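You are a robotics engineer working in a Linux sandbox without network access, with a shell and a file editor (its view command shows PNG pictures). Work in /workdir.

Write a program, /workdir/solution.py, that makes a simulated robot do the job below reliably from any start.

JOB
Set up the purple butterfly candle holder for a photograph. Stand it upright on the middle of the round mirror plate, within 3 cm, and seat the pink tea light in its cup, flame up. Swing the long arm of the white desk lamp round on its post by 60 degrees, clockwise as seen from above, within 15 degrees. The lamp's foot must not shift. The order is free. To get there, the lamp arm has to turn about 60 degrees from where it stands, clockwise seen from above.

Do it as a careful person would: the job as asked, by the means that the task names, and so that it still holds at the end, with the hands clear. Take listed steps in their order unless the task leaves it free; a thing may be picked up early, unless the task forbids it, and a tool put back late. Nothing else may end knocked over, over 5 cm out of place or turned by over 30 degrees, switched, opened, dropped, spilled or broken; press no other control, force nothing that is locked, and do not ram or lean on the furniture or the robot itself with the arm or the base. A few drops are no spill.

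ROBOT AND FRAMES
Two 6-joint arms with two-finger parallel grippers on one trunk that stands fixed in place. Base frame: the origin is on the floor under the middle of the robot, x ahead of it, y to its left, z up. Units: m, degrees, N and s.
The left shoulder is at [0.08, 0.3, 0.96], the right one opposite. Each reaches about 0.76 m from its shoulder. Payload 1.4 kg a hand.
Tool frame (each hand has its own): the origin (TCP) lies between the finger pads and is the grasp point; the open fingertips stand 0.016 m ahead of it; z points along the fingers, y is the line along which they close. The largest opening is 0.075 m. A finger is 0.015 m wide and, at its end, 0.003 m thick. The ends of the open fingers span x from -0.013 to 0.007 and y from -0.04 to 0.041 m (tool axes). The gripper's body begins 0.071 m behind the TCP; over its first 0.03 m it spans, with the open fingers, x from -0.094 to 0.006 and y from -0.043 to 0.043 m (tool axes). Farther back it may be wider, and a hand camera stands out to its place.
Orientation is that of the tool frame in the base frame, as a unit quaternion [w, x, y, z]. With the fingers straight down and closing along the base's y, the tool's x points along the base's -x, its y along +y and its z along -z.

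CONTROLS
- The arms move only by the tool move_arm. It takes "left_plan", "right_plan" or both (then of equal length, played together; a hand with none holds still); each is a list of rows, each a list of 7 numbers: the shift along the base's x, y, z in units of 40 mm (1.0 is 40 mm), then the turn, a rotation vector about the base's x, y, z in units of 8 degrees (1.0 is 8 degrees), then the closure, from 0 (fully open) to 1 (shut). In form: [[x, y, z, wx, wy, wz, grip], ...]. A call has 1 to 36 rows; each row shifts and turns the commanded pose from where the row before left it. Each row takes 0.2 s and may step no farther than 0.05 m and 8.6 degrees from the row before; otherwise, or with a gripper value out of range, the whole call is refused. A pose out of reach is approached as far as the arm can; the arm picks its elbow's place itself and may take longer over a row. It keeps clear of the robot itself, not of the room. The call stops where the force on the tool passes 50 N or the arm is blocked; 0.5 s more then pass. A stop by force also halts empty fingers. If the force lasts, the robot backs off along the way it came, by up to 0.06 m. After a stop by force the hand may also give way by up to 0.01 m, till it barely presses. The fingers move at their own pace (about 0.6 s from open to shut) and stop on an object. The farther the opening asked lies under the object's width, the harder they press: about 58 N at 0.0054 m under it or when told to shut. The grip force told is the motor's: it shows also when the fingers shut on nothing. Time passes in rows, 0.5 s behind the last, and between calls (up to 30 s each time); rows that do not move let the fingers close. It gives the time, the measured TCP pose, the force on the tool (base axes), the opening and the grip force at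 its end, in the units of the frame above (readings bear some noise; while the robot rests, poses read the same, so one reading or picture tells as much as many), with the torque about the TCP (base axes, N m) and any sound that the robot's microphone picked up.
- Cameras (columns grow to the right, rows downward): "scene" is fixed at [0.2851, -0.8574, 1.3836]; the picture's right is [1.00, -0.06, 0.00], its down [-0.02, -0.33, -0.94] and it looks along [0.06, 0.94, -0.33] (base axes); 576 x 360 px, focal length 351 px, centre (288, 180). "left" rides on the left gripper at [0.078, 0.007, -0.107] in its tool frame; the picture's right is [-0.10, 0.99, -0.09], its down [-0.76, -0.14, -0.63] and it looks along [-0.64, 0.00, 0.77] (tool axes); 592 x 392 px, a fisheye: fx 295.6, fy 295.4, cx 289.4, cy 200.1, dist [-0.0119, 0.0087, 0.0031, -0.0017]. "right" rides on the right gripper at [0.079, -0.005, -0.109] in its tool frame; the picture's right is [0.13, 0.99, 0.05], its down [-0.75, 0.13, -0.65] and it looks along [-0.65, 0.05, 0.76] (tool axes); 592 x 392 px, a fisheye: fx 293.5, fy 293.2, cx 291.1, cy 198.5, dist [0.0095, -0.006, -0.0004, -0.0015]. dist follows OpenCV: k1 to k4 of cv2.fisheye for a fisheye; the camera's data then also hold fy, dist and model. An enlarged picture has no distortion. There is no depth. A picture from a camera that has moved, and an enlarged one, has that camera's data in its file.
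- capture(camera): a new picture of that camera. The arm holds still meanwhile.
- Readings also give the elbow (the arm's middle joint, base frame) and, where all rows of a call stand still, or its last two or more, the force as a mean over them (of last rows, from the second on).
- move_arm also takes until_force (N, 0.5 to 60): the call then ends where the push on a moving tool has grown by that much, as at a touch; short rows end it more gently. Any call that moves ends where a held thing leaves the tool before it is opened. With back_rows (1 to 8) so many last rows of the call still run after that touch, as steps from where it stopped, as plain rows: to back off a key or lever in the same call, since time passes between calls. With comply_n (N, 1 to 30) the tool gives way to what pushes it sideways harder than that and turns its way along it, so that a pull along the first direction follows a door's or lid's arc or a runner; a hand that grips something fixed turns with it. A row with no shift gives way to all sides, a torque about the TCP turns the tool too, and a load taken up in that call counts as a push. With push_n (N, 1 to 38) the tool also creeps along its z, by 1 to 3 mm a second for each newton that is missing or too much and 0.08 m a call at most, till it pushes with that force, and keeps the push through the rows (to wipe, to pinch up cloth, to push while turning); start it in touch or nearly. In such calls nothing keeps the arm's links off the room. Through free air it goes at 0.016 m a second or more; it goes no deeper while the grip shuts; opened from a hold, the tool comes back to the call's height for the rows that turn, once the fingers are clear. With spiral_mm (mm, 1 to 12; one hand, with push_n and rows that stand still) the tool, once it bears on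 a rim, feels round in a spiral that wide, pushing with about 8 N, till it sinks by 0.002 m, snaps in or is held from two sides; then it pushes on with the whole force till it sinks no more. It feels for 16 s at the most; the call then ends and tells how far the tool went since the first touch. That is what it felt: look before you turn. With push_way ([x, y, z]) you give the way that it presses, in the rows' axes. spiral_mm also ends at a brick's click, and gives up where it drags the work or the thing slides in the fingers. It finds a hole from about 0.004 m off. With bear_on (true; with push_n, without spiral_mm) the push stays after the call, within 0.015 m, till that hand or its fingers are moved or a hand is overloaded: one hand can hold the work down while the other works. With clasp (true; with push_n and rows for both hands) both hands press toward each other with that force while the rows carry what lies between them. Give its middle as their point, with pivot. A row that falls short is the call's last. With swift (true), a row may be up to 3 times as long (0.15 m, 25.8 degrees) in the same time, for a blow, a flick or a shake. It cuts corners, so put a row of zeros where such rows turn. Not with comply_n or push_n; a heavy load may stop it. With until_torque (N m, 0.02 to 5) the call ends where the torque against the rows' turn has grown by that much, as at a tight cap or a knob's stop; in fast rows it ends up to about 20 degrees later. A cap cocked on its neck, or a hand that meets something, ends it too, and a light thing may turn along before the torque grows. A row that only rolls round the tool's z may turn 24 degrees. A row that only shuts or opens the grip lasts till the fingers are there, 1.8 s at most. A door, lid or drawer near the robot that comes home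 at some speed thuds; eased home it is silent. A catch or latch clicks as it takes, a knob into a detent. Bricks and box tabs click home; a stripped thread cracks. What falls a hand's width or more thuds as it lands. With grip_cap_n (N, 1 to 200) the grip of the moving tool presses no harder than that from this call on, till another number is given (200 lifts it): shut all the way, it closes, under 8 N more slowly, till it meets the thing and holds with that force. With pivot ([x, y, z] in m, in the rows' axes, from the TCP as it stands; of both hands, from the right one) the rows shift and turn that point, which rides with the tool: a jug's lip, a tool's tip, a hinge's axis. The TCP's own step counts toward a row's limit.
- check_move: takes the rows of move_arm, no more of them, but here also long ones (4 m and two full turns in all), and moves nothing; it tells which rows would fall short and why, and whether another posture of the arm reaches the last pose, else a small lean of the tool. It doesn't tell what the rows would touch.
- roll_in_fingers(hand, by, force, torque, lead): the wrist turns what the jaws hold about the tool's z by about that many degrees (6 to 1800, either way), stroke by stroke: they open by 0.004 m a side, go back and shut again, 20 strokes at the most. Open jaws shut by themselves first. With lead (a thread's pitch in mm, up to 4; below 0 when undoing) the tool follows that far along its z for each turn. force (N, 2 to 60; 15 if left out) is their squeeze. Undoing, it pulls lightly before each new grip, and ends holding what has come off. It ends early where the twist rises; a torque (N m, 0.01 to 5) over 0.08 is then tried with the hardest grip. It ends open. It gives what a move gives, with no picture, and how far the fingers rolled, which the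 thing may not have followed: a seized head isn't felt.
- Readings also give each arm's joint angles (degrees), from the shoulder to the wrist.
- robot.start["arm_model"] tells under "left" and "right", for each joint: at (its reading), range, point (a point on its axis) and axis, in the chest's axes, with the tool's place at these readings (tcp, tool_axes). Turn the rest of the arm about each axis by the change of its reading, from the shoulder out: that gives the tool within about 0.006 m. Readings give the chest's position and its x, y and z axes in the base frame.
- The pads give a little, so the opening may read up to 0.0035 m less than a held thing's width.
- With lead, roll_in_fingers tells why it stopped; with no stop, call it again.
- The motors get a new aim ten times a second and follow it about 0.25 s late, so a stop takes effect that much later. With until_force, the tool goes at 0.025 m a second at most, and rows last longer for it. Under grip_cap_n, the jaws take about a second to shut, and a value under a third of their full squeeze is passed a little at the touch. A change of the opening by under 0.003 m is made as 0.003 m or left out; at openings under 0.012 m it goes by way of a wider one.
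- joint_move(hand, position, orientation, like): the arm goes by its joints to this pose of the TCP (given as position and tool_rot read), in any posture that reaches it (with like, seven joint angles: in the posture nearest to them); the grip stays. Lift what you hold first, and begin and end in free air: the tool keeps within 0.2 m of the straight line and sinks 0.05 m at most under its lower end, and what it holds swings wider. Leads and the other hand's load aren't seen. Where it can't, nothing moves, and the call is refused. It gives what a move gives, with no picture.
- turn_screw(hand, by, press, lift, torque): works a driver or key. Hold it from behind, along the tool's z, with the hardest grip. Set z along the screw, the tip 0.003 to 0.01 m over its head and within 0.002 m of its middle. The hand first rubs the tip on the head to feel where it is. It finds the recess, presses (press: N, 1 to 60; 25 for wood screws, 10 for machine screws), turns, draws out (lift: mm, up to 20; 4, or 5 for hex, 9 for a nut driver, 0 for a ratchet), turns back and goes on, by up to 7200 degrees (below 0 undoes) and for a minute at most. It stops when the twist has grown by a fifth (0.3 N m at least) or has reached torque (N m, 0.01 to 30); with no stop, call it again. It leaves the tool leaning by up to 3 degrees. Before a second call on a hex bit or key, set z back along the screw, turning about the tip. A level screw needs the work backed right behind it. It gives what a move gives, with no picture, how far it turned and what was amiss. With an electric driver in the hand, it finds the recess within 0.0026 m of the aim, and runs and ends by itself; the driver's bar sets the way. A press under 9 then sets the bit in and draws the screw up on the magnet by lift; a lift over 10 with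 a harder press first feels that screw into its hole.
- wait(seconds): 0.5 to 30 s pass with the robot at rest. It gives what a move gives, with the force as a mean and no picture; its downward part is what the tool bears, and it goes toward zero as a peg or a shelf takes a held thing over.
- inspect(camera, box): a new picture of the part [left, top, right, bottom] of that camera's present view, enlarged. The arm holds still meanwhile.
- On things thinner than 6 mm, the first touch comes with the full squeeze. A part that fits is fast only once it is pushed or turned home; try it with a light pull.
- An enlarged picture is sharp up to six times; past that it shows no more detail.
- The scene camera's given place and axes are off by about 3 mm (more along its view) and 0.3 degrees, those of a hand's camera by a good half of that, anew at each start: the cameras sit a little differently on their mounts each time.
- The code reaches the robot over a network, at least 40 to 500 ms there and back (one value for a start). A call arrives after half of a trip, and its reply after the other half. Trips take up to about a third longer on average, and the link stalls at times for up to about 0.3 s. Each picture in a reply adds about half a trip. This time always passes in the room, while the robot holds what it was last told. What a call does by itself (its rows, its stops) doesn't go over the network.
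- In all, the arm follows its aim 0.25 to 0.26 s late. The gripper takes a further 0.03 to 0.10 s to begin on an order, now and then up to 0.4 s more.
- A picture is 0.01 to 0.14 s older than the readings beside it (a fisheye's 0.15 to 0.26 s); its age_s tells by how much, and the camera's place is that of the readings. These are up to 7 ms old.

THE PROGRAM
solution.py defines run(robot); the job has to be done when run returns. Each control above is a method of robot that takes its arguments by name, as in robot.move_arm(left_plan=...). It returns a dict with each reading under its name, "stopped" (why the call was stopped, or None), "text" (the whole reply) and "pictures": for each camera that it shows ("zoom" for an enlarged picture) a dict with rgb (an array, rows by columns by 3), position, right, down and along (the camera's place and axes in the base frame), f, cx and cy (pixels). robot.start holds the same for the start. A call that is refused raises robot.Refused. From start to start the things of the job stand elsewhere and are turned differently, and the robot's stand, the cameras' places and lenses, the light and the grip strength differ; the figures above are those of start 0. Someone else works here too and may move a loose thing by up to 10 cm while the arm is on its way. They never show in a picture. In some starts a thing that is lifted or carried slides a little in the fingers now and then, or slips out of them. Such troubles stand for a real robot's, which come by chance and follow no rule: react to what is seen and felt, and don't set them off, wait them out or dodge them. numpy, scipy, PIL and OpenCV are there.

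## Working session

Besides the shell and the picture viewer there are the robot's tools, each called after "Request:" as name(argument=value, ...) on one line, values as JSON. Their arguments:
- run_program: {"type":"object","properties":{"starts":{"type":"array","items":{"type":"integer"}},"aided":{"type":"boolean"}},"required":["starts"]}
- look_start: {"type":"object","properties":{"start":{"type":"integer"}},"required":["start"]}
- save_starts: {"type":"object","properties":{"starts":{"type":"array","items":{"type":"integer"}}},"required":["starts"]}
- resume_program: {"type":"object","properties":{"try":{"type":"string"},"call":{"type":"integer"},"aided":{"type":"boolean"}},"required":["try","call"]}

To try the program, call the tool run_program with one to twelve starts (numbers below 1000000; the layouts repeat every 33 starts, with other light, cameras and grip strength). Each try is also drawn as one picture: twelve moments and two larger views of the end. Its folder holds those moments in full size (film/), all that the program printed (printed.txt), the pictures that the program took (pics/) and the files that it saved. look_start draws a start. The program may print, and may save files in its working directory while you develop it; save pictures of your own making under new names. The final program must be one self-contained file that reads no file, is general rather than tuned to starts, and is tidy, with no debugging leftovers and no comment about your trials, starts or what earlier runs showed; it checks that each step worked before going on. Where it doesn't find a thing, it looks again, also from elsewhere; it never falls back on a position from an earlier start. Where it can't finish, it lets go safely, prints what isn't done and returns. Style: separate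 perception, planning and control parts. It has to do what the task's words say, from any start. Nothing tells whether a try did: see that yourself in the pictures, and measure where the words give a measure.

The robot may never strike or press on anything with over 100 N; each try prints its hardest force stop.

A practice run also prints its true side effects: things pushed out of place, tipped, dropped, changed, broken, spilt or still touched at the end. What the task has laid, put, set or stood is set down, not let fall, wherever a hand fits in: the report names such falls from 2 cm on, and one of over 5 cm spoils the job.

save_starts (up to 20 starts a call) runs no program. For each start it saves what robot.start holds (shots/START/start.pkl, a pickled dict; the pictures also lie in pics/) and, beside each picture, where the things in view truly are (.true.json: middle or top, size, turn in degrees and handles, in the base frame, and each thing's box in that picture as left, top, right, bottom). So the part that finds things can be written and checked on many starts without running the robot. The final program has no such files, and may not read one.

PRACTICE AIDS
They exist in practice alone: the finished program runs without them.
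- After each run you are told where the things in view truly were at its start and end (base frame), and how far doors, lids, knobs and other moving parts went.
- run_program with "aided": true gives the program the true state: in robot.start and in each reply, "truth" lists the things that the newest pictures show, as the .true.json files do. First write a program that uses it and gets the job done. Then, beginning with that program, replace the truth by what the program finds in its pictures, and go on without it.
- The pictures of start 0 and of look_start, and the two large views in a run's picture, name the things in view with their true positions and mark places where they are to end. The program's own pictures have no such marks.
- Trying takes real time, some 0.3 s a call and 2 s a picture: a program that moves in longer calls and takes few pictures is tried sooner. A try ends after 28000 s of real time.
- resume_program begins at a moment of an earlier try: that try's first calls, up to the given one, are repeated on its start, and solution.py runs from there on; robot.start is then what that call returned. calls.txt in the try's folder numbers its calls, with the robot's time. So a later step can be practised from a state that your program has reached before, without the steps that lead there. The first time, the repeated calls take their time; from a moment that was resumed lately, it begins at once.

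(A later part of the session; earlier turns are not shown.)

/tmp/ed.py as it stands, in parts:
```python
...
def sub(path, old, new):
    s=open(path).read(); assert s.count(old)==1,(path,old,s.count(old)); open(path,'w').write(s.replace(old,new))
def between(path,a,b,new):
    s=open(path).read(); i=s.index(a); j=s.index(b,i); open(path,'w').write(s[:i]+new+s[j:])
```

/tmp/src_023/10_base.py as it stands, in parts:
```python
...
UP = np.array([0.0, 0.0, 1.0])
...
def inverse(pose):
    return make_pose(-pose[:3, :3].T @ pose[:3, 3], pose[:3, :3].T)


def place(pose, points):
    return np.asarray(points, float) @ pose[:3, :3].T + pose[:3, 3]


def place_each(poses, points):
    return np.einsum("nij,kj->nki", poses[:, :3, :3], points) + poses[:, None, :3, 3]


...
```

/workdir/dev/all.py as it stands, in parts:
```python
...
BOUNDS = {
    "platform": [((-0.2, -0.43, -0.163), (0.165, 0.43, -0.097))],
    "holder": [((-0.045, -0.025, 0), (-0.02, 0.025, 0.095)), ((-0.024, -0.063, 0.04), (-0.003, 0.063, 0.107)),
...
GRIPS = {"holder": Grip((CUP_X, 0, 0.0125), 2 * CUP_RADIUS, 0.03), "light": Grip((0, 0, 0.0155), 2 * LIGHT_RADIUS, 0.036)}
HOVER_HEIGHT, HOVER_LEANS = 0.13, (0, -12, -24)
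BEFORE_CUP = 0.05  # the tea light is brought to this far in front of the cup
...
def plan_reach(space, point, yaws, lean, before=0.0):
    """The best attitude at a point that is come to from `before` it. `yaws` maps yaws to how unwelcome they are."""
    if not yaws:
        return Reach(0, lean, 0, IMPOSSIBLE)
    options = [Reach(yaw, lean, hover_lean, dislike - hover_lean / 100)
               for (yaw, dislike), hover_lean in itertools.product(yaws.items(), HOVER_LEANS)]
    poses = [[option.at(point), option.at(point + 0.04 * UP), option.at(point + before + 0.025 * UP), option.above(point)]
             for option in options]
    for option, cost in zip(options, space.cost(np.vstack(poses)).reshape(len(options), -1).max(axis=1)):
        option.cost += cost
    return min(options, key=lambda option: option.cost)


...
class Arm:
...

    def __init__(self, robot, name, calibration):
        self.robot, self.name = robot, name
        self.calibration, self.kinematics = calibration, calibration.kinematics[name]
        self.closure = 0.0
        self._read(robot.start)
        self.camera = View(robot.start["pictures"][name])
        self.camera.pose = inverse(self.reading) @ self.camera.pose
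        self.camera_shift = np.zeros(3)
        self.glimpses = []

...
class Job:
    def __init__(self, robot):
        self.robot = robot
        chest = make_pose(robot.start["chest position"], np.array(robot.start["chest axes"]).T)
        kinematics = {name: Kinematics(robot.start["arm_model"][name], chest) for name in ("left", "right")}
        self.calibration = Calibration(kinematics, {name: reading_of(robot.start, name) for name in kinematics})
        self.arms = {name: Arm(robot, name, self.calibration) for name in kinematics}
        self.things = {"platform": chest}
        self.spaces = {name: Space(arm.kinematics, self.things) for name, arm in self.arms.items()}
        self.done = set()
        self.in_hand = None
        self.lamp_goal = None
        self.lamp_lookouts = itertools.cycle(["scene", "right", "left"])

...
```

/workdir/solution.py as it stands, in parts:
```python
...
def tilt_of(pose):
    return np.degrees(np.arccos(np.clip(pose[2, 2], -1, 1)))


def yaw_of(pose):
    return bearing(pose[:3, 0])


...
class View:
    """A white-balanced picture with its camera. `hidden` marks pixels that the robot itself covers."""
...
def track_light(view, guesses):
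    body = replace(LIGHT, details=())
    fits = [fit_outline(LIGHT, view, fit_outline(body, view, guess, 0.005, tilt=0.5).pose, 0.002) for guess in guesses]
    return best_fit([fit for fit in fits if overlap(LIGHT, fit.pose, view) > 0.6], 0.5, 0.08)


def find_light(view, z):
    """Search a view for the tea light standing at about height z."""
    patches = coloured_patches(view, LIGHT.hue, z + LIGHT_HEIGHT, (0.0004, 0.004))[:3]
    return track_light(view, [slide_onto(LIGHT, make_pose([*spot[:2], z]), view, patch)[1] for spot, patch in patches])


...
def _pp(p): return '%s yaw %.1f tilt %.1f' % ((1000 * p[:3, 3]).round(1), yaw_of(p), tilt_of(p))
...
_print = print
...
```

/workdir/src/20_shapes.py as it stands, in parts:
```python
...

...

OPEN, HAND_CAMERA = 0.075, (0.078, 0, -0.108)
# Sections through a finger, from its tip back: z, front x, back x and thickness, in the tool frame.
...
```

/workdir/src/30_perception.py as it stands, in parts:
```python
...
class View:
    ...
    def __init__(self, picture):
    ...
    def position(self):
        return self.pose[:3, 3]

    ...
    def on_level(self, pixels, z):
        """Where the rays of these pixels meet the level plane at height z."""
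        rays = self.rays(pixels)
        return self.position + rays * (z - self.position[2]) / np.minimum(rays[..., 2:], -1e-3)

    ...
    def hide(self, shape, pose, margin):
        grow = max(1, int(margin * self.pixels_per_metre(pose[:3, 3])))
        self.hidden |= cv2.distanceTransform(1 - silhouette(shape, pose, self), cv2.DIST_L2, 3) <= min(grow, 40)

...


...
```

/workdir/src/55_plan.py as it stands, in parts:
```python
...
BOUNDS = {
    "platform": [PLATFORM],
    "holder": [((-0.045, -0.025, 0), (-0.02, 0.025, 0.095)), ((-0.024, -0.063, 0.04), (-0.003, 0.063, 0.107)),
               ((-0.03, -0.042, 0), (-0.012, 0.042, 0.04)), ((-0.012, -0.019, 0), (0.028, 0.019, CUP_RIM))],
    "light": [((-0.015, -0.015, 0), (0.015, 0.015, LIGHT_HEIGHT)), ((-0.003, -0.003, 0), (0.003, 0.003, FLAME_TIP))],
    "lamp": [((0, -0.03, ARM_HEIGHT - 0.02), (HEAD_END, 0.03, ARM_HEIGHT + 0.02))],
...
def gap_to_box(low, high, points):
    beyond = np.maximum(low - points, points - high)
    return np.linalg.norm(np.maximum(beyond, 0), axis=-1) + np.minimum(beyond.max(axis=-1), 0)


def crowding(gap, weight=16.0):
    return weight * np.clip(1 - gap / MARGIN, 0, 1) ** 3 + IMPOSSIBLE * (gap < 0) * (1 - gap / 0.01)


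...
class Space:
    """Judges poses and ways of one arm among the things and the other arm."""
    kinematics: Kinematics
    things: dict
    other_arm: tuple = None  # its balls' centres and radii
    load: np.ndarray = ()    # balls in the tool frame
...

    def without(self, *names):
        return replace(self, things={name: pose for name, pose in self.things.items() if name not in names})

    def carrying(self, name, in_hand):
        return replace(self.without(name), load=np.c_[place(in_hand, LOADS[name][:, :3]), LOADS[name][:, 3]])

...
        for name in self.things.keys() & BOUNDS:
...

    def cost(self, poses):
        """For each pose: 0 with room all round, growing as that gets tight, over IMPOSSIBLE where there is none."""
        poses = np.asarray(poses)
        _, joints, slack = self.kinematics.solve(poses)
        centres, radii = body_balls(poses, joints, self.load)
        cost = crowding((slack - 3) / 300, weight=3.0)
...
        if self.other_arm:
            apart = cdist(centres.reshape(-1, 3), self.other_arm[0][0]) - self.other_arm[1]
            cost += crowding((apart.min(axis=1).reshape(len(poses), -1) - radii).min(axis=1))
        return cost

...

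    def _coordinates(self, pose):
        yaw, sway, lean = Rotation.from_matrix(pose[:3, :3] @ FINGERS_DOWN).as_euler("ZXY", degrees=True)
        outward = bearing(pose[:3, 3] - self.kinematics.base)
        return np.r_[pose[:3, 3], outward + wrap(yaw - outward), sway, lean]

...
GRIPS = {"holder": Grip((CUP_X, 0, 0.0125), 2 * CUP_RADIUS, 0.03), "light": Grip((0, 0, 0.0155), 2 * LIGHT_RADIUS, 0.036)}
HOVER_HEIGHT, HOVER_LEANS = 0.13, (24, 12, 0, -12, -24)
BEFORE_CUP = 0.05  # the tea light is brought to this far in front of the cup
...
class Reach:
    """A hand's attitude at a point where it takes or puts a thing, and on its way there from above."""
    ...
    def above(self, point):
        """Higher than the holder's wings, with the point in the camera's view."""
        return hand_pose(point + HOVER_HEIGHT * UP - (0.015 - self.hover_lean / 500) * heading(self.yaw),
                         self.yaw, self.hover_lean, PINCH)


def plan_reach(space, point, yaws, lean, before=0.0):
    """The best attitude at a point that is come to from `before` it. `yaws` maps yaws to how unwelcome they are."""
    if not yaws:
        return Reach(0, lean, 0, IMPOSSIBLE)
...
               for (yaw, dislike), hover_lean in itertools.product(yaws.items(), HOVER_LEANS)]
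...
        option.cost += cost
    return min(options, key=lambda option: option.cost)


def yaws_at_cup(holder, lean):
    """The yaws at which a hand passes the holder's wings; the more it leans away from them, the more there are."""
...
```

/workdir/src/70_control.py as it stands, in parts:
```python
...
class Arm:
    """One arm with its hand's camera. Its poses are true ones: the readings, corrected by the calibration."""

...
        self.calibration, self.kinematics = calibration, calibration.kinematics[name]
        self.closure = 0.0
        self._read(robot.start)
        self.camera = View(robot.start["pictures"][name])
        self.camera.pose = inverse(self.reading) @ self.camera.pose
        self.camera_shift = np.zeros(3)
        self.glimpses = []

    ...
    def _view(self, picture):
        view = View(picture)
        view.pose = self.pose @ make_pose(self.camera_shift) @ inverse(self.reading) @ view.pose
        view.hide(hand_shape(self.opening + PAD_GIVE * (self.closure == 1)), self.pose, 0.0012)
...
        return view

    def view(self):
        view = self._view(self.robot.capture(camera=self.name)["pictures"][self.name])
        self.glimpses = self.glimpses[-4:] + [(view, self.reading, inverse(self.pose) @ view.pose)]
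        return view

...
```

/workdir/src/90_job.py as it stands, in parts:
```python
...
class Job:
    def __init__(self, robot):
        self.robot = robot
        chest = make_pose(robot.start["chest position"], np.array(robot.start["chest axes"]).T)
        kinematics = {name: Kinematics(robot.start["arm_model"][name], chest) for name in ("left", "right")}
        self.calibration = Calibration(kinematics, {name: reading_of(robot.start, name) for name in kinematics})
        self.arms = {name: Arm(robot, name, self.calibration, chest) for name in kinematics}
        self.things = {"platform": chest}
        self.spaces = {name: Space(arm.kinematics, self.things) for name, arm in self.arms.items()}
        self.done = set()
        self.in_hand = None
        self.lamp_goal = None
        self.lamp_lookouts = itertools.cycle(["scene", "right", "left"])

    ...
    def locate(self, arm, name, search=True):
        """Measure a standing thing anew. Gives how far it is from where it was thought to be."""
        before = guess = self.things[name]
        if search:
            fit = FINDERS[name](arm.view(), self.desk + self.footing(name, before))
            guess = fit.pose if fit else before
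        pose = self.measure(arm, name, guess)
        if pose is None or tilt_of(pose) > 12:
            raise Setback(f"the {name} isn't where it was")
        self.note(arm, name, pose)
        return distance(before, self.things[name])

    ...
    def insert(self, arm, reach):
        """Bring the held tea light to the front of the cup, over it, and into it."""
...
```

View /workdir/dev/m.png

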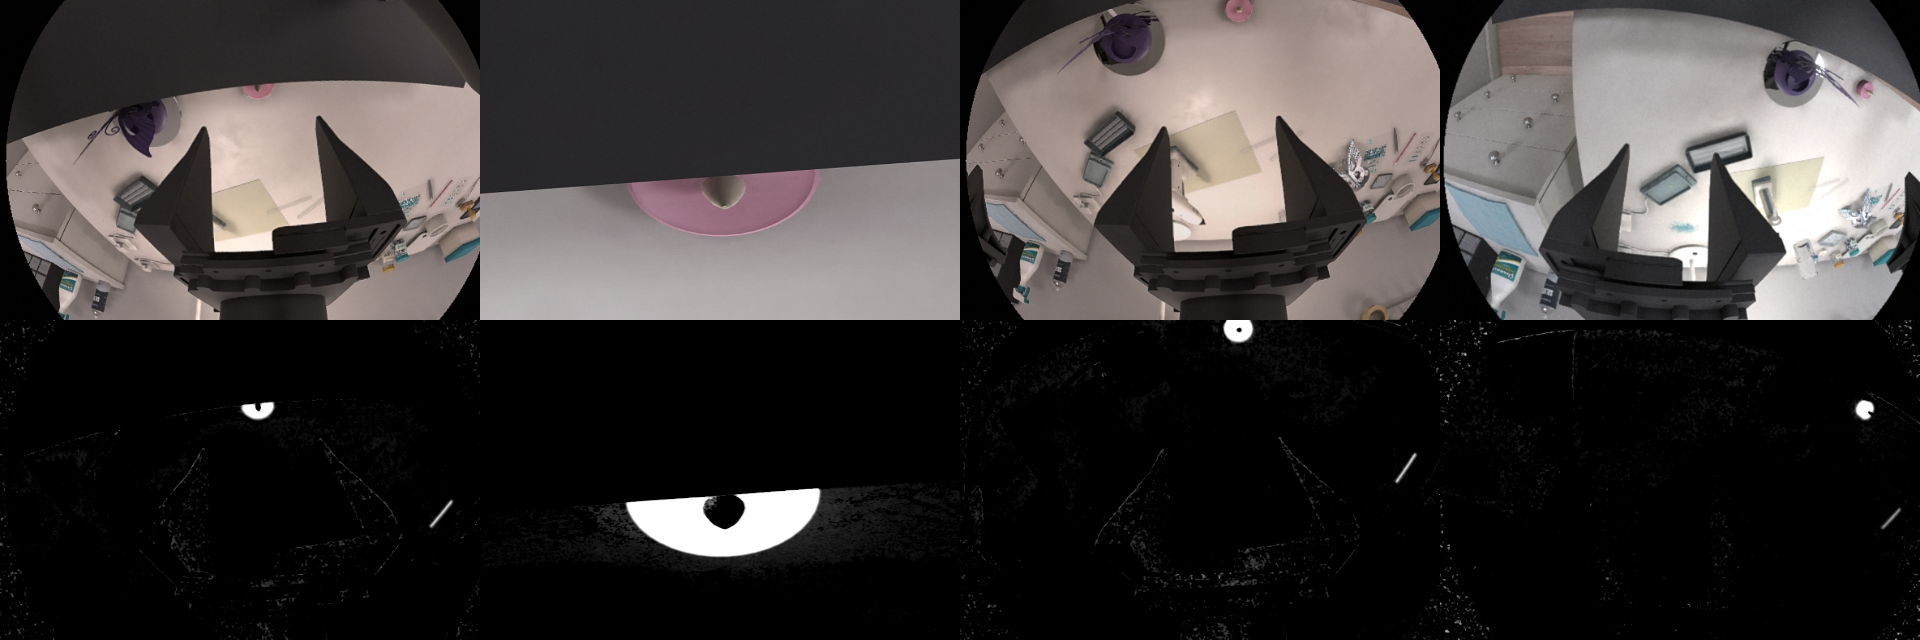

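```bash
cd /workdir && cp -r src /tmp/src_023 && cat > /tmp/e.py <<'EOF'
import sys; sys.path.insert(0,'dev')
from ed import *
sub('src/20_shapes.py','''OPEN, HAND_CAMERA =''','''# The slab that carries the robot's arms: its low and high corners, from the chest.
PLATFORM = ((-0.2, -0.43, -0.163), (0.165, 0.43, -0.097))

OPEN, HAND_CAMERA =''')
sub('src/55_plan.py','''[((-0.2, -0.43, -0.163), (0.165, 0.43, -0.097))]''','[PLATFORM]')
sub('src/30_perception.py','''<= min(grow, 40)
''','''<= min(grow, 40)

    def hide_top(self, low, high, margin):
        """Hide what lies behind the top of the upright box with these corners."""
        if self.position[2] > high[2]:
            spots = self.on_level(np.dstack(np.indices(self.hidden.shape)[::-1]), high[2])
            self.hidden |= ((spots > low - margin) & (spots < high + margin)).all(axis=-1)
''')
sub('src/70_control.py','''    def __init__(self, robot, name, calibration):
        self.robot, self.name = robot, name
''','''    def __init__(self, robot, name, calibration, chest):
        self.robot, self.name, self.chest = robot, name, chest
''')
sub('src/70_control.py','''self.pose, 0.0012)
''','''self.pose, 0.0012)
        view.hide_top(*place(self.chest, PLATFORM), 0.003)
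''')
sub('src/90_job.py','Arm(robot, name, self.calibration)','Arm(robot, name, self.calibration, chest)')
sub('src/55_plan.py','''    load: np.ndarray = ()    # balls in the tool frame
''','''    load: np.ndarray = ()    # balls in the tool frame
    blind_spots: tuple = ()  # places from which the hand's camera has looked in vain
''')
sub('src/55_plan.py','''    def cost(self, poses):''','''    def _gaps(self, points):
        """For each thing, how far the points are from it."""
        for name in self.things.keys() & BOUNDS:
            local = place(inverse(self.things[name]), points)
            yield np.min([gap_to_box(*corners, local) for corners in BOUNDS[name]], axis=0)

    def cost(self, poses):''')
sub('src/55_plan.py','''        for name in self.things.keys() & BOUNDS:
            local = place(inverse(self.things[name]), centres)
            cost += crowding(np.min([gap_to_box(*corners, local) - radii for corners in BOUNDS[name]], axis=(0, 2)))
''','''        for gaps in self._gaps(centres):
            cost += crowding((gaps - radii).min(axis=1))
''')
sub('src/55_plan.py','''    def _coordinates(self, pose):''','''    def blindness(self, poses, point):
        """For each pose, a cost that grows as the hand's camera sees less of what lies round the point."""
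        cameras, along = place_each(np.asarray(poses), [HAND_CAMERA]), np.linspace(0.1, 0.9, 33)
        sight = cameras + along[:, None] * (point - cameras)
        cost = sum(3 * np.clip(1 - (gaps / along).min(axis=1) / 0.035, 0, 2) ** 2 for gaps in self._gaps(sight))
        return cost + sum(1.5 * (np.linalg.norm(cameras[:, 0] - spot, axis=1) < 0.025) for spot in self.blind_spots)

    def _coordinates(self, pose):''')
sub('src/55_plan.py','0.13, (0, -12, -24)','0.13, (24, 12, 0, -12, -24)')
between('src/55_plan.py','''    options = [Reach(yaw, lean, hover_lean, dislike - hover_lean / 100)''','''    return min(options, key=lambda option: option.cost)


def yaws_at_cup''','''    options = [Reach(yaw, lean, hover_lean, dislike + abs(hover_lean) / 100)
               for (yaw, dislike), hover_lean in itertools.product(yaws.items(), HOVER_LEANS)]
    stops = point + [np.zeros(3), 0.04 * UP, before + 0.025 * UP]
    poses = np.array([[option.above(point), *map(option.at, stops)] for option in options])
    costs = space.cost(np.vstack(poses)).reshape(len(options), -1).max(axis=1) + space.blindness(poses[:, 0], point)
    for option, cost in zip(options, costs):
        option.cost += cost
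''')
EOF
python /tmp/e.py; cat dev/ed.py; sed -n '/^def plan_reach/,/^ANY_YAW/p;/^def plan_look_into_cup/,/^def plan_handover/p' src/55_plan.py; cat dev/t14.py
```

```text
import re
def sub(path, old, new):
    s=open(path).read(); assert s.count(old)==1,(path,old,s.count(old)); open(path,'w').write(s.replace(old,new))
def between(path,a,b,new):
    s=open(path).read(); i=s.index(a); j=s.index(b,i); open(path,'w').write(s[:i]+new+s[j:])
def plan_reach(space, point, yaws, lean, before=0.0):
    """The best attitude at a point that is come to from `before` it. `yaws` maps yaws to how unwelcome they are."""
    if not yaws:
        return Reach(0, lean, 0, IMPOSSIBLE)
    options = [Reach(yaw, lean, hover_lean, dislike + abs(hover_lean) / 100)
               for (yaw, dislike), hover_lean in itertools.product(yaws.items(), HOVER_LEANS)]
    stops = point + [np.zeros(3), 0.04 * UP, before + 0.025 * UP]
    poses = np.array([[option.above(point), *map(option.at, stops)] for option in options])
    costs = space.cost(np.vstack(poses)).reshape(len(options), -1).max(axis=1) + space.blindness(poses[:, 0], point)
    for option, cost in zip(options, costs):
        option.cost += cost
    return min(options, key=lambda option: option.cost)


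def yaws_at_cup(holder, lean):
    """The yaws at which a hand passes the holder's wings; the more it leans away from them, the more there are."""
    room = 1.3 * (lean + 4)
    return {yaw_of(holder) + skew: 2 * ((abs(skew) + 2) / room) ** 2 for skew in range(-20, 21, 5) if abs(skew) < room}


ANY_YAW = {yaw: (yaw / 120) ** 2 for yaw in range(-180, 180, 15)}
def plan_look_into_cup(spaces, holder):
    """The arm and the attitude with which a hand best hovers over the holder's cup."""
    options = []
    for (arm, space), skew, lean in itertools.product(spaces.items(), range(-180, 180, 15), HOVER_LEANS):
        reach = Reach(yaw_of(holder) + skew, 0, lean)
        cost = space.without("holder").cost([reach.above(place(holder, GRIPS["holder"].point))])[0]
        options.append((cost + abs(skew) / 30 - lean / 20, arm, reach))
    return min(options, key=lambda option: option[0])[1:]


def plan_handover(spaces, things, name):
from P import *
rng=np.random.default_rng(int(sys.argv[2]) if len(sys.argv)>2 else 0); D=float(sys.argv[1])
def sh(t): return '| None' if t is None else '| %.1f %s %d %.0f %.0f'%(t.cost,t.arm[0],t.pick.lean,t.pick.yaw,t.put.yaw)
for s in range(33):
    st=pickle.load(open(f'/workdir/shots/{s}/start.pkl','rb')); T,z=truths(LY[s]); ch=make_pose(st['chest position'])
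    K={h:Kinematics(st['arm_model'][h],ch) for h in('left','right')}
    W=dict(T,platform=ch); W['lamp']=turned(W['lamp'],-60)
    if 'silicone glue mat' in LY[s]: m=LY[s]['silicone glue mat']; W['glue gun']=make_pose(m['centre'],yaw=m['yaw']+90)@inverse(MAT)
    else: m=LY[s]['cordless glue gun']; W['glue gun']=make_pose([*m['centre'][:2],z],yaw=m['yaw'])@make_pose([-.022,0,0])
    sp={h:Space(K[h],W) for h in K}; o=[]; t=time.time()
    a=plan_holder(sp,W); o.append(sh(a))
    if a is None:
        a=plan_handover(sp,W,'holder'); o.append(sh(a)+str(a.goal[:2,3])); W['holder']=a.goal
        a=plan_holder(sp,W); o.append(sh(a))
    W['holder']=a.goal
    b=plan_light(sp,W); o.append(sh(b))
    print(s,*o,'%.1fs'%(time.time()-t))
```

```bash
cd /workdir && cat > /tmp/e.py <<'EOF'
import sys; sys.path.insert(0,'dev')
from ed import *
sub('src/55_plan.py','''    costs = space.cost(np.vstack(poses)).reshape(len(options), -1).max(axis=1) + space.blindness(poses[:, 0], point)
''','''    costs = space.cost(np.vstack(poses)).reshape(len(options), -1).max(axis=1)
    costs += space.blindness(poses[:, 0], point) + space.blindness(poses[:, -1], point) / 4
''')
between('src/55_plan.py','''    options = []
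    for (arm, space), skew, lean in itertools.product(spaces.items(), range(-180''','''    return min(options, key=lambda option: option[0])[1:]''','''    point, options = place(holder, GRIPS["holder"].point), []
    for (arm, space), skew, lean in itertools.product(spaces.items(), range(-180, 180, 15), HOVER_LEANS):
        reach, space = Reach(yaw_of(holder) + skew, 0, lean), space.without("holder", "light")
        cost = space.cost([reach.above(point)]) + space.blindness([reach.above(point)], point)
        options.append((cost[0] + abs(skew) / 30 + abs(lean) / 20, arm, reach))
''')
sub('src/90_job.py','''        if pose is None or tilt_of(pose) > 12:
''','''        if pose is None or tilt_of(pose) > 12:
            self.spaces[arm.name].blind_spots += (place(arm.pose, HAND_CAMERA),)
''')
sub('dev/t14.py',"'| %.1f %s %d %.0f %.0f'%(t.cost,t.arm[0],t.pick.lean,t.pick.yaw,t.put.yaw)","'| %.1f %s %d %.0f %.0f h%d %d'%(t.cost,t.arm[0],t.pick.lean,t.pick.yaw,t.put.yaw,t.pick.hover_lean,t.put.hover_lean)")
EOF
python /tmp/e.py && ./build.sh && cd dev && python t14.py 0; cd ..; cat > /tmp/v.py <<'EOF'
import pickle,sys,numpy as np,cv2,time
sys.path.insert(0,'/workdir')
import solution as S
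L=pickle.load(open('runs/023_start143/log.pkl','rb'))
rows=[]
for i in (21,22,23,24):
    p=L[i]['pic']; v=S.View(p); rgb=np.asarray(p['rgb']).copy(); c=L[i]['calls'][0]; v.pose=c['pose']
    t=time.time(); v.hide_top(*(np.array(S.PLATFORM)+[0,0,.96]),0.003); t=time.time()-t
    f=S.find_light(v,0.758) if i!=22 else S.track_light(v,c['args'][0])
    rgb[v.hidden,1]=120
    rows.append(cv2.resize(rgb,(480,320))); S._print(i,'%.2f'%t,f and (S._pp(f.pose),f.support,f.length))
cv2.imwrite('dev/m.png',np.hstack(rows)[...,::-1])
EOF
python /tmp/v.py
```

```text
0 | 1.8 l 12 -2 0 h0 0 | 0.9 l 12 0 0 h0 0 5.0s
1 | 9.4 r 12 14 0 h0 0 | 8.4 l 12 15 0 h0 0 6.4s
2 | 12.8 r 12 -9 -60 h0 24 | 8.5 l 5 15 -60 h0 0 1.7s
3 | 4.4 l 5 32 105 h-12 0 | 1.6 l 5 15 105 h12 0 7.0s
4 | 4.0 r 5 11 15 h0 -12 | 2.1 l 5 45 15 h0 0 5.1s
5 | 2.6 r 5 15 30 h0 -12 | 1.1 l 12 0 30 h0 0 6.2s
6 | 2.3 r 12 3 0 h0 0 | 1.5 l 5 0 0 h0 0 5.7s
7 | 2.7 r 5 2 60 h0 0 | 1.1 l 12 0 60 h0 0 4.7s
8 | 1.9 r 12 3 15 h0 0 | 1.0 l 12 30 15 h0 0 5.4s
9 | 1.9 r 12 -6 15 h0 0 | 1.1 l 12 -15 15 h0 0 6.2s
10 | 2.5 r 12 -14 -15 h0 0 | 1.2 l 12 45 -15 h0 0 5.0s
11 | 5.1 r 12 15 0 h0 0 | 2.2 l 12 0 0 h24 0 5.9s
12 | 1.8 r 12 -10 0 h0 0 | 0.9 l 12 0 0 h0 0 4.8s
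13 | 4.7 r -2 25 -15 h-12 0 | 1.0 l 12 0 -15 h0 0 4.3s
14 | 2.2 r 12 -16 45 h0 0 | 1.1 l 12 0 45 h0 0 7.9s
15 | 2.0 r 12 6 30 h0 0 | 1.1 l 12 15 30 h0 0 5.9s
16 | 2.7 r 12 11 60 h0 0 | 1.0 l 12 0 60 h0 0 6.6s
17 | 1.9 r 12 11 0 h0 0 | 1.1 l 12 15 0 h0 0 4.9s
18 | 4.4 r 5 7 60 h0 -12 | 1.4 l 12 15 60 h0 12 4.6s
19 | 4.3 r 12 -15 30 h0 0 | 3.3 l 5 30 25 h0 0 12.4s
20 | 1.9 r 12 -11 0 h0 0 | 1.2 l 12 45 0 h0 0 5.0s
21 | 3.4 r 12 -14 75 h0 0 | 1.9 l 12 0 70 h0 12 7.2s
22 | 2.4 r 12 -8 15 h0 0 | 1.3 l 12 45 15 h0 0 5.1s
23 | 2.4 l 12 13 60 h-12 0 | 0.9 l 12 0 60 h0 0 6.1s
24 | 3.5 l 12 21 0 h0 0 | 0.9 l 12 -15 0 h0 0 6.5s
25 | 2.6 r 12 -6 75 h0 0 | 1.2 r 12 30 75 h0 0 5.8s
26 | 3.0 l 12 15 10 h-12 0 | 1.1 l 12 15 15 h0 0 5.3s
27 | 2.8 r 12 -13 -45 h0 0 | 1.6 l 5 30 -45 h0 0 4.7s
28 | 3.0 r 5 -7 15 h0 -12 | 1.4 l 12 45 15 h0 0 4.5s
29 | 7.5 r -2 -19 90 h-12 -12 | 1.8 l 12 0 80 h0 12 6.2s
30 | 5.8 r 12 11 -60 h0 24 | 4.1 l 5 0 -60 h0 0 1.6s
31 | 2.3 r 12 -6 15 h0 0 | 1.1 l 12 0 15 h0 0 5.3s
32 | 5.0 r 12 -12 30 h0 0 | 4.2 l 12 -135 25 h12 0 8.5sTraceback (most recent call last):
  File "/tmp/v.py", line 9, in <module>
    f=S.find_light(v,0.758) if i!=22 else S.track_light(v,c['args'][0])
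      ~~~~~~~~~~~~^^^^^^^^^
  File "/workdir/solution.py", line 1672, in wrapped
    _LOG[view.index]['calls'].append(dict(name=name, pose=view.pose.copy(), hidden=np.packbits(view.hidden), args=[x for x in a if ok(x)], kw={n: x for n, x in k.items() if ok(x)}, result=r.pose if isinstance(r, Fit) else r))
    ~~~~^^^^^^^^^^^^
IndexError: list index out of range
```

View /workdir/dev/m.png

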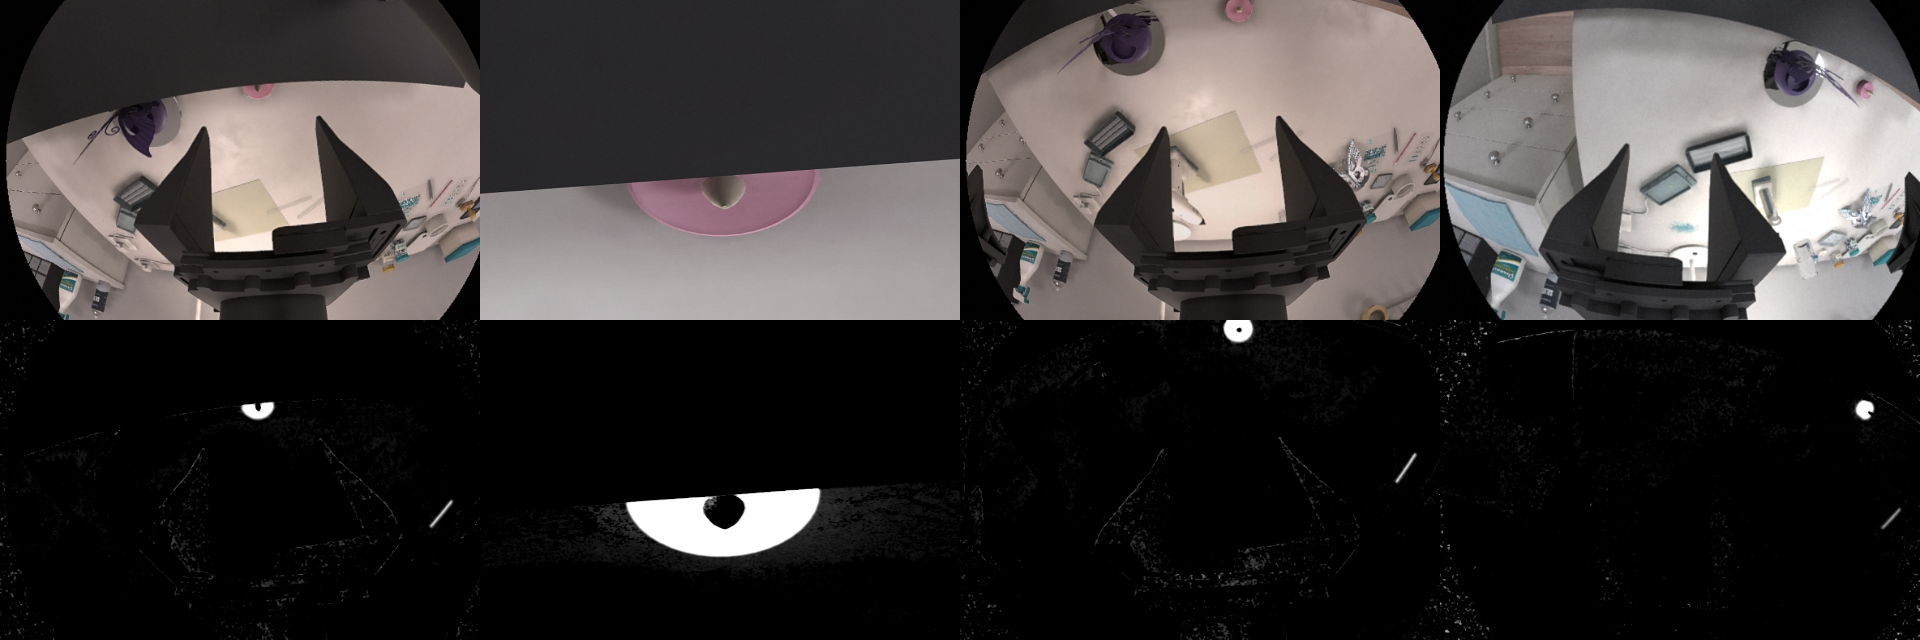

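```bash
cd /workdir && cat src/*.py > /tmp/plain.py && sed -i "s#sys.path.insert(0,'/workdir')#sys.path.insert(0,'/tmp')#; s/import solution as S/import plain as S/; s/S._print/print/; s/S._pp(f.pose)/f.pose[:3,3].round(4),S.tilt_of(f.pose)/" /tmp/v.py && python /tmp/v.py;  for s in 150 152; do echo == $s; python dev/tr.py 023_start$s 130 240 | grep -vE "plan_|nudge| off " | cut -c1-140 | head -60; done
```

```text
21 0.04 None
22 0.05 None
23 0.03 (array([0.1938, 0.2073, 0.7566]), np.float64(4.182536914591301), 0.6802325581395349, 0.117)
24 0.04 (array([0.1921, 0.2131, 0.7529]), np.float64(3.550971104999727), 0.6434108527131783, 0.166)
== 150
 132 #64 l attempt>approach>hover>travel 15 [402.1 230.2 907.5] w75
 132 find_light 21 0.1s [423. 232.3 750.] yaw 0.0 tilt 2.9 sup 0.79 len 0.21
 132 track_light 22 0.1s [418.5 232.1 759.8] yaw 0.0 tilt 0.5 sup 0.98 len 0.25
 132 find_glue_gun [605. 125. 759.7] yaw -12.0 tilt 0.0
 135 #67 l attempt>holding>set_opening 3 [402. 229.7 907.2] w59
 137 #68 l attempt>holding 8 [418.6 228.2 808.5] w59
 137 track_light 23 0.1s None
 138 #70 l attempt>holding>holds 1 [418.6 228.2 808.5] w59
 139 #71 l attempt>holding>let_go>set_opening 3 [419.1 228.3 808.3] w52
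 142 #72 l attempt>holding 11 [405.6 225. 931.1] w52
 142 PRINT Setback: the light isn't where it was.
 145 #73 l attempt>take_stock>survey>station>travel 12 [251.9 165.5 1003.5] w52
 148 #74 r attempt>take_stock>survey>station>travel 12 [244.4 -172.6 1002.3] w57
 148 find_holder 24 0.3s [387.8 -21.4 765.] yaw 65.8 tilt 1.9 sup 0.76 len 0.69
 148 find_light 24 0.1s None
 148 find_mirror 24 0.7s [398.4 -26.8 755.] yaw 0.0 tilt 0.8 sup 0.90 len 0.32
 148 find_holder 25 0.5s [391.3 -22.3 760.4] yaw 60.1 tilt 0.3 sup 0.74 len 0.28
 148 find_light 25 0.1s [489.4 294.8 749.3] yaw -0.0 tilt 0.7 sup 0.67 len 0.17
 148 find_mirror 25 0.7s [392.8 -27.1 763.] yaw -0.0 tilt 1.6 sup 0.84 len 0.21
 148 find_glue_gun [605. 125. 759.5] yaw -12.0 tilt 0.0
 154 #77 r attempt>take_stock>hover>park>station>travel 12 [241.9 -336.3 1001.7] w57
 158 #78 l attempt>take_stock>hover>travel 18 [384.2 -28.9 914.7] w52
 158 find_holder 26 0.3s [386.7 -24.8 764.7] yaw 61.3 tilt 0.9 sup 0.74 len 0.42
 158 track_holder 27 0.1s [387. -24.5 764.7] yaw 61.2 tilt 0.7 sup 0.80 len 0.46
 158 find_mirror 28 0.6s [394. -25.5 760.] yaw -0.0 tilt 2.7 sup 0.96 len 0.34
 158 is_seated 29 0.0s False
 164 #83 l attempt>approach>hover>travel 21 [470.3 267.5 914.9] w52
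 164 find_light 30 0.1s [479.4 283.8 755.2] yaw -0.0 tilt 1.0 sup 0.78 len 0.20
 164 track_light 31 0.1s [478.3 283.3 758.4] yaw -0.0 tilt 0.6 sup 0.98 len 0.25
 164 find_glue_gun [605. 125. 759.6] yaw -12.0 tilt 0.0
 167 #86 l attempt>holding>set_opening 3 [470.2 267.4 914.7] w58
 169 #87 l attempt>holding 9 [481.5 280.4 807.7] w58
 169 track_light 32 0.1s [477.2 283.2 759.1] yaw 0.0 tilt 0.3 sup 0.95 len 0.24
 171 #89 l attempt>holding 5 [481.5 281.7 791.5] w58
 174 #91 l attempt>holding>set_opening 3 [478.6 280.9 780.6] w36
 175 #92 l attempt>holding>holds 1 [478.6 280.9 780.6] w36
 177 #93 l attempt>holding>settle 4 [475. 280.6 810.8] w36
 178 track_light 33 0.1s [477.2 283.4 800.8] yaw 0.1 tilt 1.1 sup 0.85 len 0.20
 184 #96 l attempt>insert>carry>travel 25 [420.9 25.8 831.4] w36
 184 track_light 34 0.1s [420.2 28.2 808.8] yaw 16.5 tilt 1.0 sup 0.73 len 0.17
 184 find_holder 35 0.3s [389.3 -24. 764.] yaw 61.1 tilt 0.6 sup 0.81 len 0.55
 184 track_holder 36 0.1s [389.1 -23.7 764.7] yaw 61.1 tilt 0.7 sup 0.82 len 0.55
 186 #100 l attempt>insert 6 [394. -19.5 820.1] w36
 198 #118 l attempt>holding>let_go>set_opening 3 [396.1 -23.5 799.7] w52
 200 #119 l attempt>holding 11 [381.4 -33.1 920.8] w52
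 200 find_holder 46 0.4s [373.8 -14.4 764.6] yaw 60.4 tilt 0.4 sup 0.80 len 0.46
 200 track_holder 47 0.1s [373.8 -14.3 764.9] yaw 60.2 tilt 0.4 sup 0.78 len 0.46
 200 find_mirror 48 0.5s [395.4 -24.4 758.6] yaw -0.0 tilt 1.4 sup 0.91 len 0.29
 200 is_seated 49 0.0s True
 205 #124 l attempt>hover>travel 14 [358.8 -46.6 902.7] F[-7.0, 9.5, -2.6] w52
 205 find_mirror 50 0.6s None
 205 track_mirror 50 0.0s [396.1 -27.1 762.6] yaw -0.0 tilt 0.8 sup 0.87 len 0.25
 212 #126 l attempt>approach>hover>park>station>travel 28 [240.3 333.8 996.5] w52
 218 #127 r attempt>approach>hover>travel 22 [353.1 -50.3 917.1] w57
 218 find_holder 51 0.3s [374.4 -11.7 764.3] yaw 60.1 tilt 0.9 sup 0.71 len 0.47
 218 track_holder 52 0.1s [374. -11.5 764.1] yaw 60.1 tilt 0.8 sup 0.76 len 0.51
 218 find_glue_gun [600. 130. 759.7] yaw -15.0 tilt 0.0
 220 #130 r attempt>holding>set_opening 3 [354.4 -49.2 917.3] w63
 223 #131 r attempt>holding 10 [375.9 -5.9 810.1] w63
 223 track_holder 53 0.1s [372.9 -13.4 764.8] yaw 60.3 tilt 0.4 sup 0.75 len 0.49
== 152
 130 #59 r attempt>holding>let_go>set_opening 3 [291.6 38.3 784.7] w57
 133 #60 r attempt>holding 11 [273.4 35. 903.] w57
 133 find_holder 19 0.3s [277. 26.5 769.4] yaw -0.4 tilt 0.6 sup 0.81 len 0.48
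 133 track_holder 20 0.1s [277.2 26.7 769.2] yaw -0.4 tilt 0.7 sup 0.82 len 0.48
 133 find_mirror 21 0.7s [280.6 25.9 763.9] yaw -0.0 tilt 1.1 sup 0.95 len 0.33
 133 is_seated 22 0.0s False
 141 #65 r attempt>approach>hover>park>station>travel 25 [251.1 -339.9 999.6] w57
 144 #66 l attempt>approach>hover>travel 11 [318.1 271.4 918.2] w75
 144 find_light 23 0.1s [313.6 281.3 755.1] yaw 0.0 tilt 1.6 sup 0.77 len 0.20
 144 track_light 24 0.1s [311.2 280.1 762.8] yaw -0.0 tilt 0.7 sup 0.90 len 0.23
 144 find_glue_gun [520. 225. 763.9] yaw -39.0 tilt 0.0
 147 #69 l attempt>holding>set_opening 3 [317.9 270.6 917.8] w58
 150 #70 l attempt>holding 9 [323.9 280.6 807.8] w58
 150 track_light 25 0.1s None
 151 #72 l attempt>holding>holds 1 [323.9 280.6 807.8] w58
 152 #73 l attempt>holding>let_go>set_opening 3 [324. 280.6 807.9] w53
 155 #74 l attempt>holding 11 [308.9 266.8 932.3] w53
 155 PRINT Setback: the light isn't where it was.
 158 #75 l attempt>take_stock>survey>station>travel 11 [260. 163.2 1001.4] w53
 161 #76 r attempt>take_stock>survey>station>travel 12 [259.4 -162.2 1002.7] w57
 161 find_holder 26 0.3s [280. 20.4 764.2] yaw -1.1 tilt 0.9 sup 0.63 len 0.32
 161 find_light 26 0.1s [404.4 237.8 743.2] yaw -0.0 tilt 3.2 sup 0.73 len 0.13
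 161 find_mirror 26 0.7s [284.2 21.5 762.5] yaw 0.0 tilt 0.5 sup 0.98 len 0.38
 161 find_holder 27 0.3s [280.6 22.6 768.5] yaw -0.6 tilt 0.3 sup 0.71 len 0.23
 161 find_light 27 0.1s [400.7 248.1 756.] yaw -0.0 tilt 3.3 sup 0.69 len 0.18
 161 find_mirror 27 0.6s [284. 21.2 765.5] yaw -0.0 tilt 0.4 sup 0.94 len 0.37
 161 find_glue_gun [525. 225. 763.4] yaw -39.0 tilt 0.0
 167 #79 r attempt>take_stock>hover>park>station>travel 12 [255.9 -337.3 1000.5] w57
 170 #80 l attempt>take_stock>hover>travel 12 [279.7 16.1 918.3] w53
 170 find_holder 28 0.8s [276.9 19.7 770.3] yaw -0.9 tilt 0.6 sup 0.75 len 0.43
 170 track_holder 29 0.1s [277.3 19.7 769.8] yaw -1.0 tilt 0.6 sup 0.81 len 0.48
 170 find_mirror 30 0.5s [281.5 19.3 764.2] yaw -0.0 tilt 0.3 sup 0.97 len 0.35
 170 is_seated 31 0.0s False
 177 #85 l attempt>approach>hover>travel 18 [403.8 244.5 913.6] w53
 177 find_light 32 0.1s [394.9 237.9 757.7] yaw 0.0 tilt 0.4 sup 0.79 len 0.20
 177 track_light 33 0.1s [394.5 239.9 763.6] yaw -0.0 tilt 0.6 sup 0.93 len 0.24
 177 find_glue_gun [525. 220. 763.6] yaw -36.0 tilt 0.0
 179 #88 l attempt>holding>set_opening 3 [403.7 244.6 913.6] w58
 182 #89 l attempt>holding 8 [402.8 238. 816.2] w58
 182 track_light 34 0.1s [393. 237.3 763.] yaw 0.1 tilt 0.2 sup 0.90 len 0.23
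 184 #91 l attempt>holding 7 [399.5 232.6 789.4] w58
 187 #93 l attempt>holding>set_opening 3 [399. 233.8 784.4] w36
 188 #94 l attempt>holding>holds 1 [399. 233.8 784.4] w36
 190 #95 l attempt>holding>settle 4 [395.5 234.8 813.4] w36
 191 track_light 35 0.1s [392.2 237.4 799.5] yaw 0.2 tilt 1.6 sup 0.92 len 0.21
 195 #98 l attempt>insert>carry>travel 16 [347.1 11.7 830.4] w36
 195 track_light 36 0.1s [339.1 20.7 805.7] yaw 88.3 tilt 2.7 sup 0.78 len 0.19
 195 find_holder 37 0.3s [275.9 22. 770.2] yaw -0.9 tilt 0.9 sup 0.84 len 0.59
 195 track_holder 38 0.1s [276.1 22.3 770.9] yaw -1.0 tilt 0.9 sup 0.84 len 0.59
 199 #102 l attempt>insert 6 [292. 14. 821.4] w36
 212 #120 l attempt>holding>let_go>set_opening 3 [294.3 12.4 805.7] w52
 214 #121 l attempt>holding 11 [275.9 13.7 930.9] w52
 214 find_holder 48 0.3s [277.6 21. 770.4] yaw -1.1 tilt 0.3 sup 0.74 len 0.42
 214 track_holder 49 0.1s [277.9 21. 769.9] yaw -1.2 tilt 0.4 sup 0.81 len 0.46
 214 find_mirror 50 0.5s [282.4 19.9 765.2] yaw -0.0 tilt 0.2 sup 0.98 len 0.35
 214 is_seated 51 0.0s True
 221 #126 l attempt>park>station>travel 22 [249.7 336.6 1000.3] w52
 221 PRINT All done.
```

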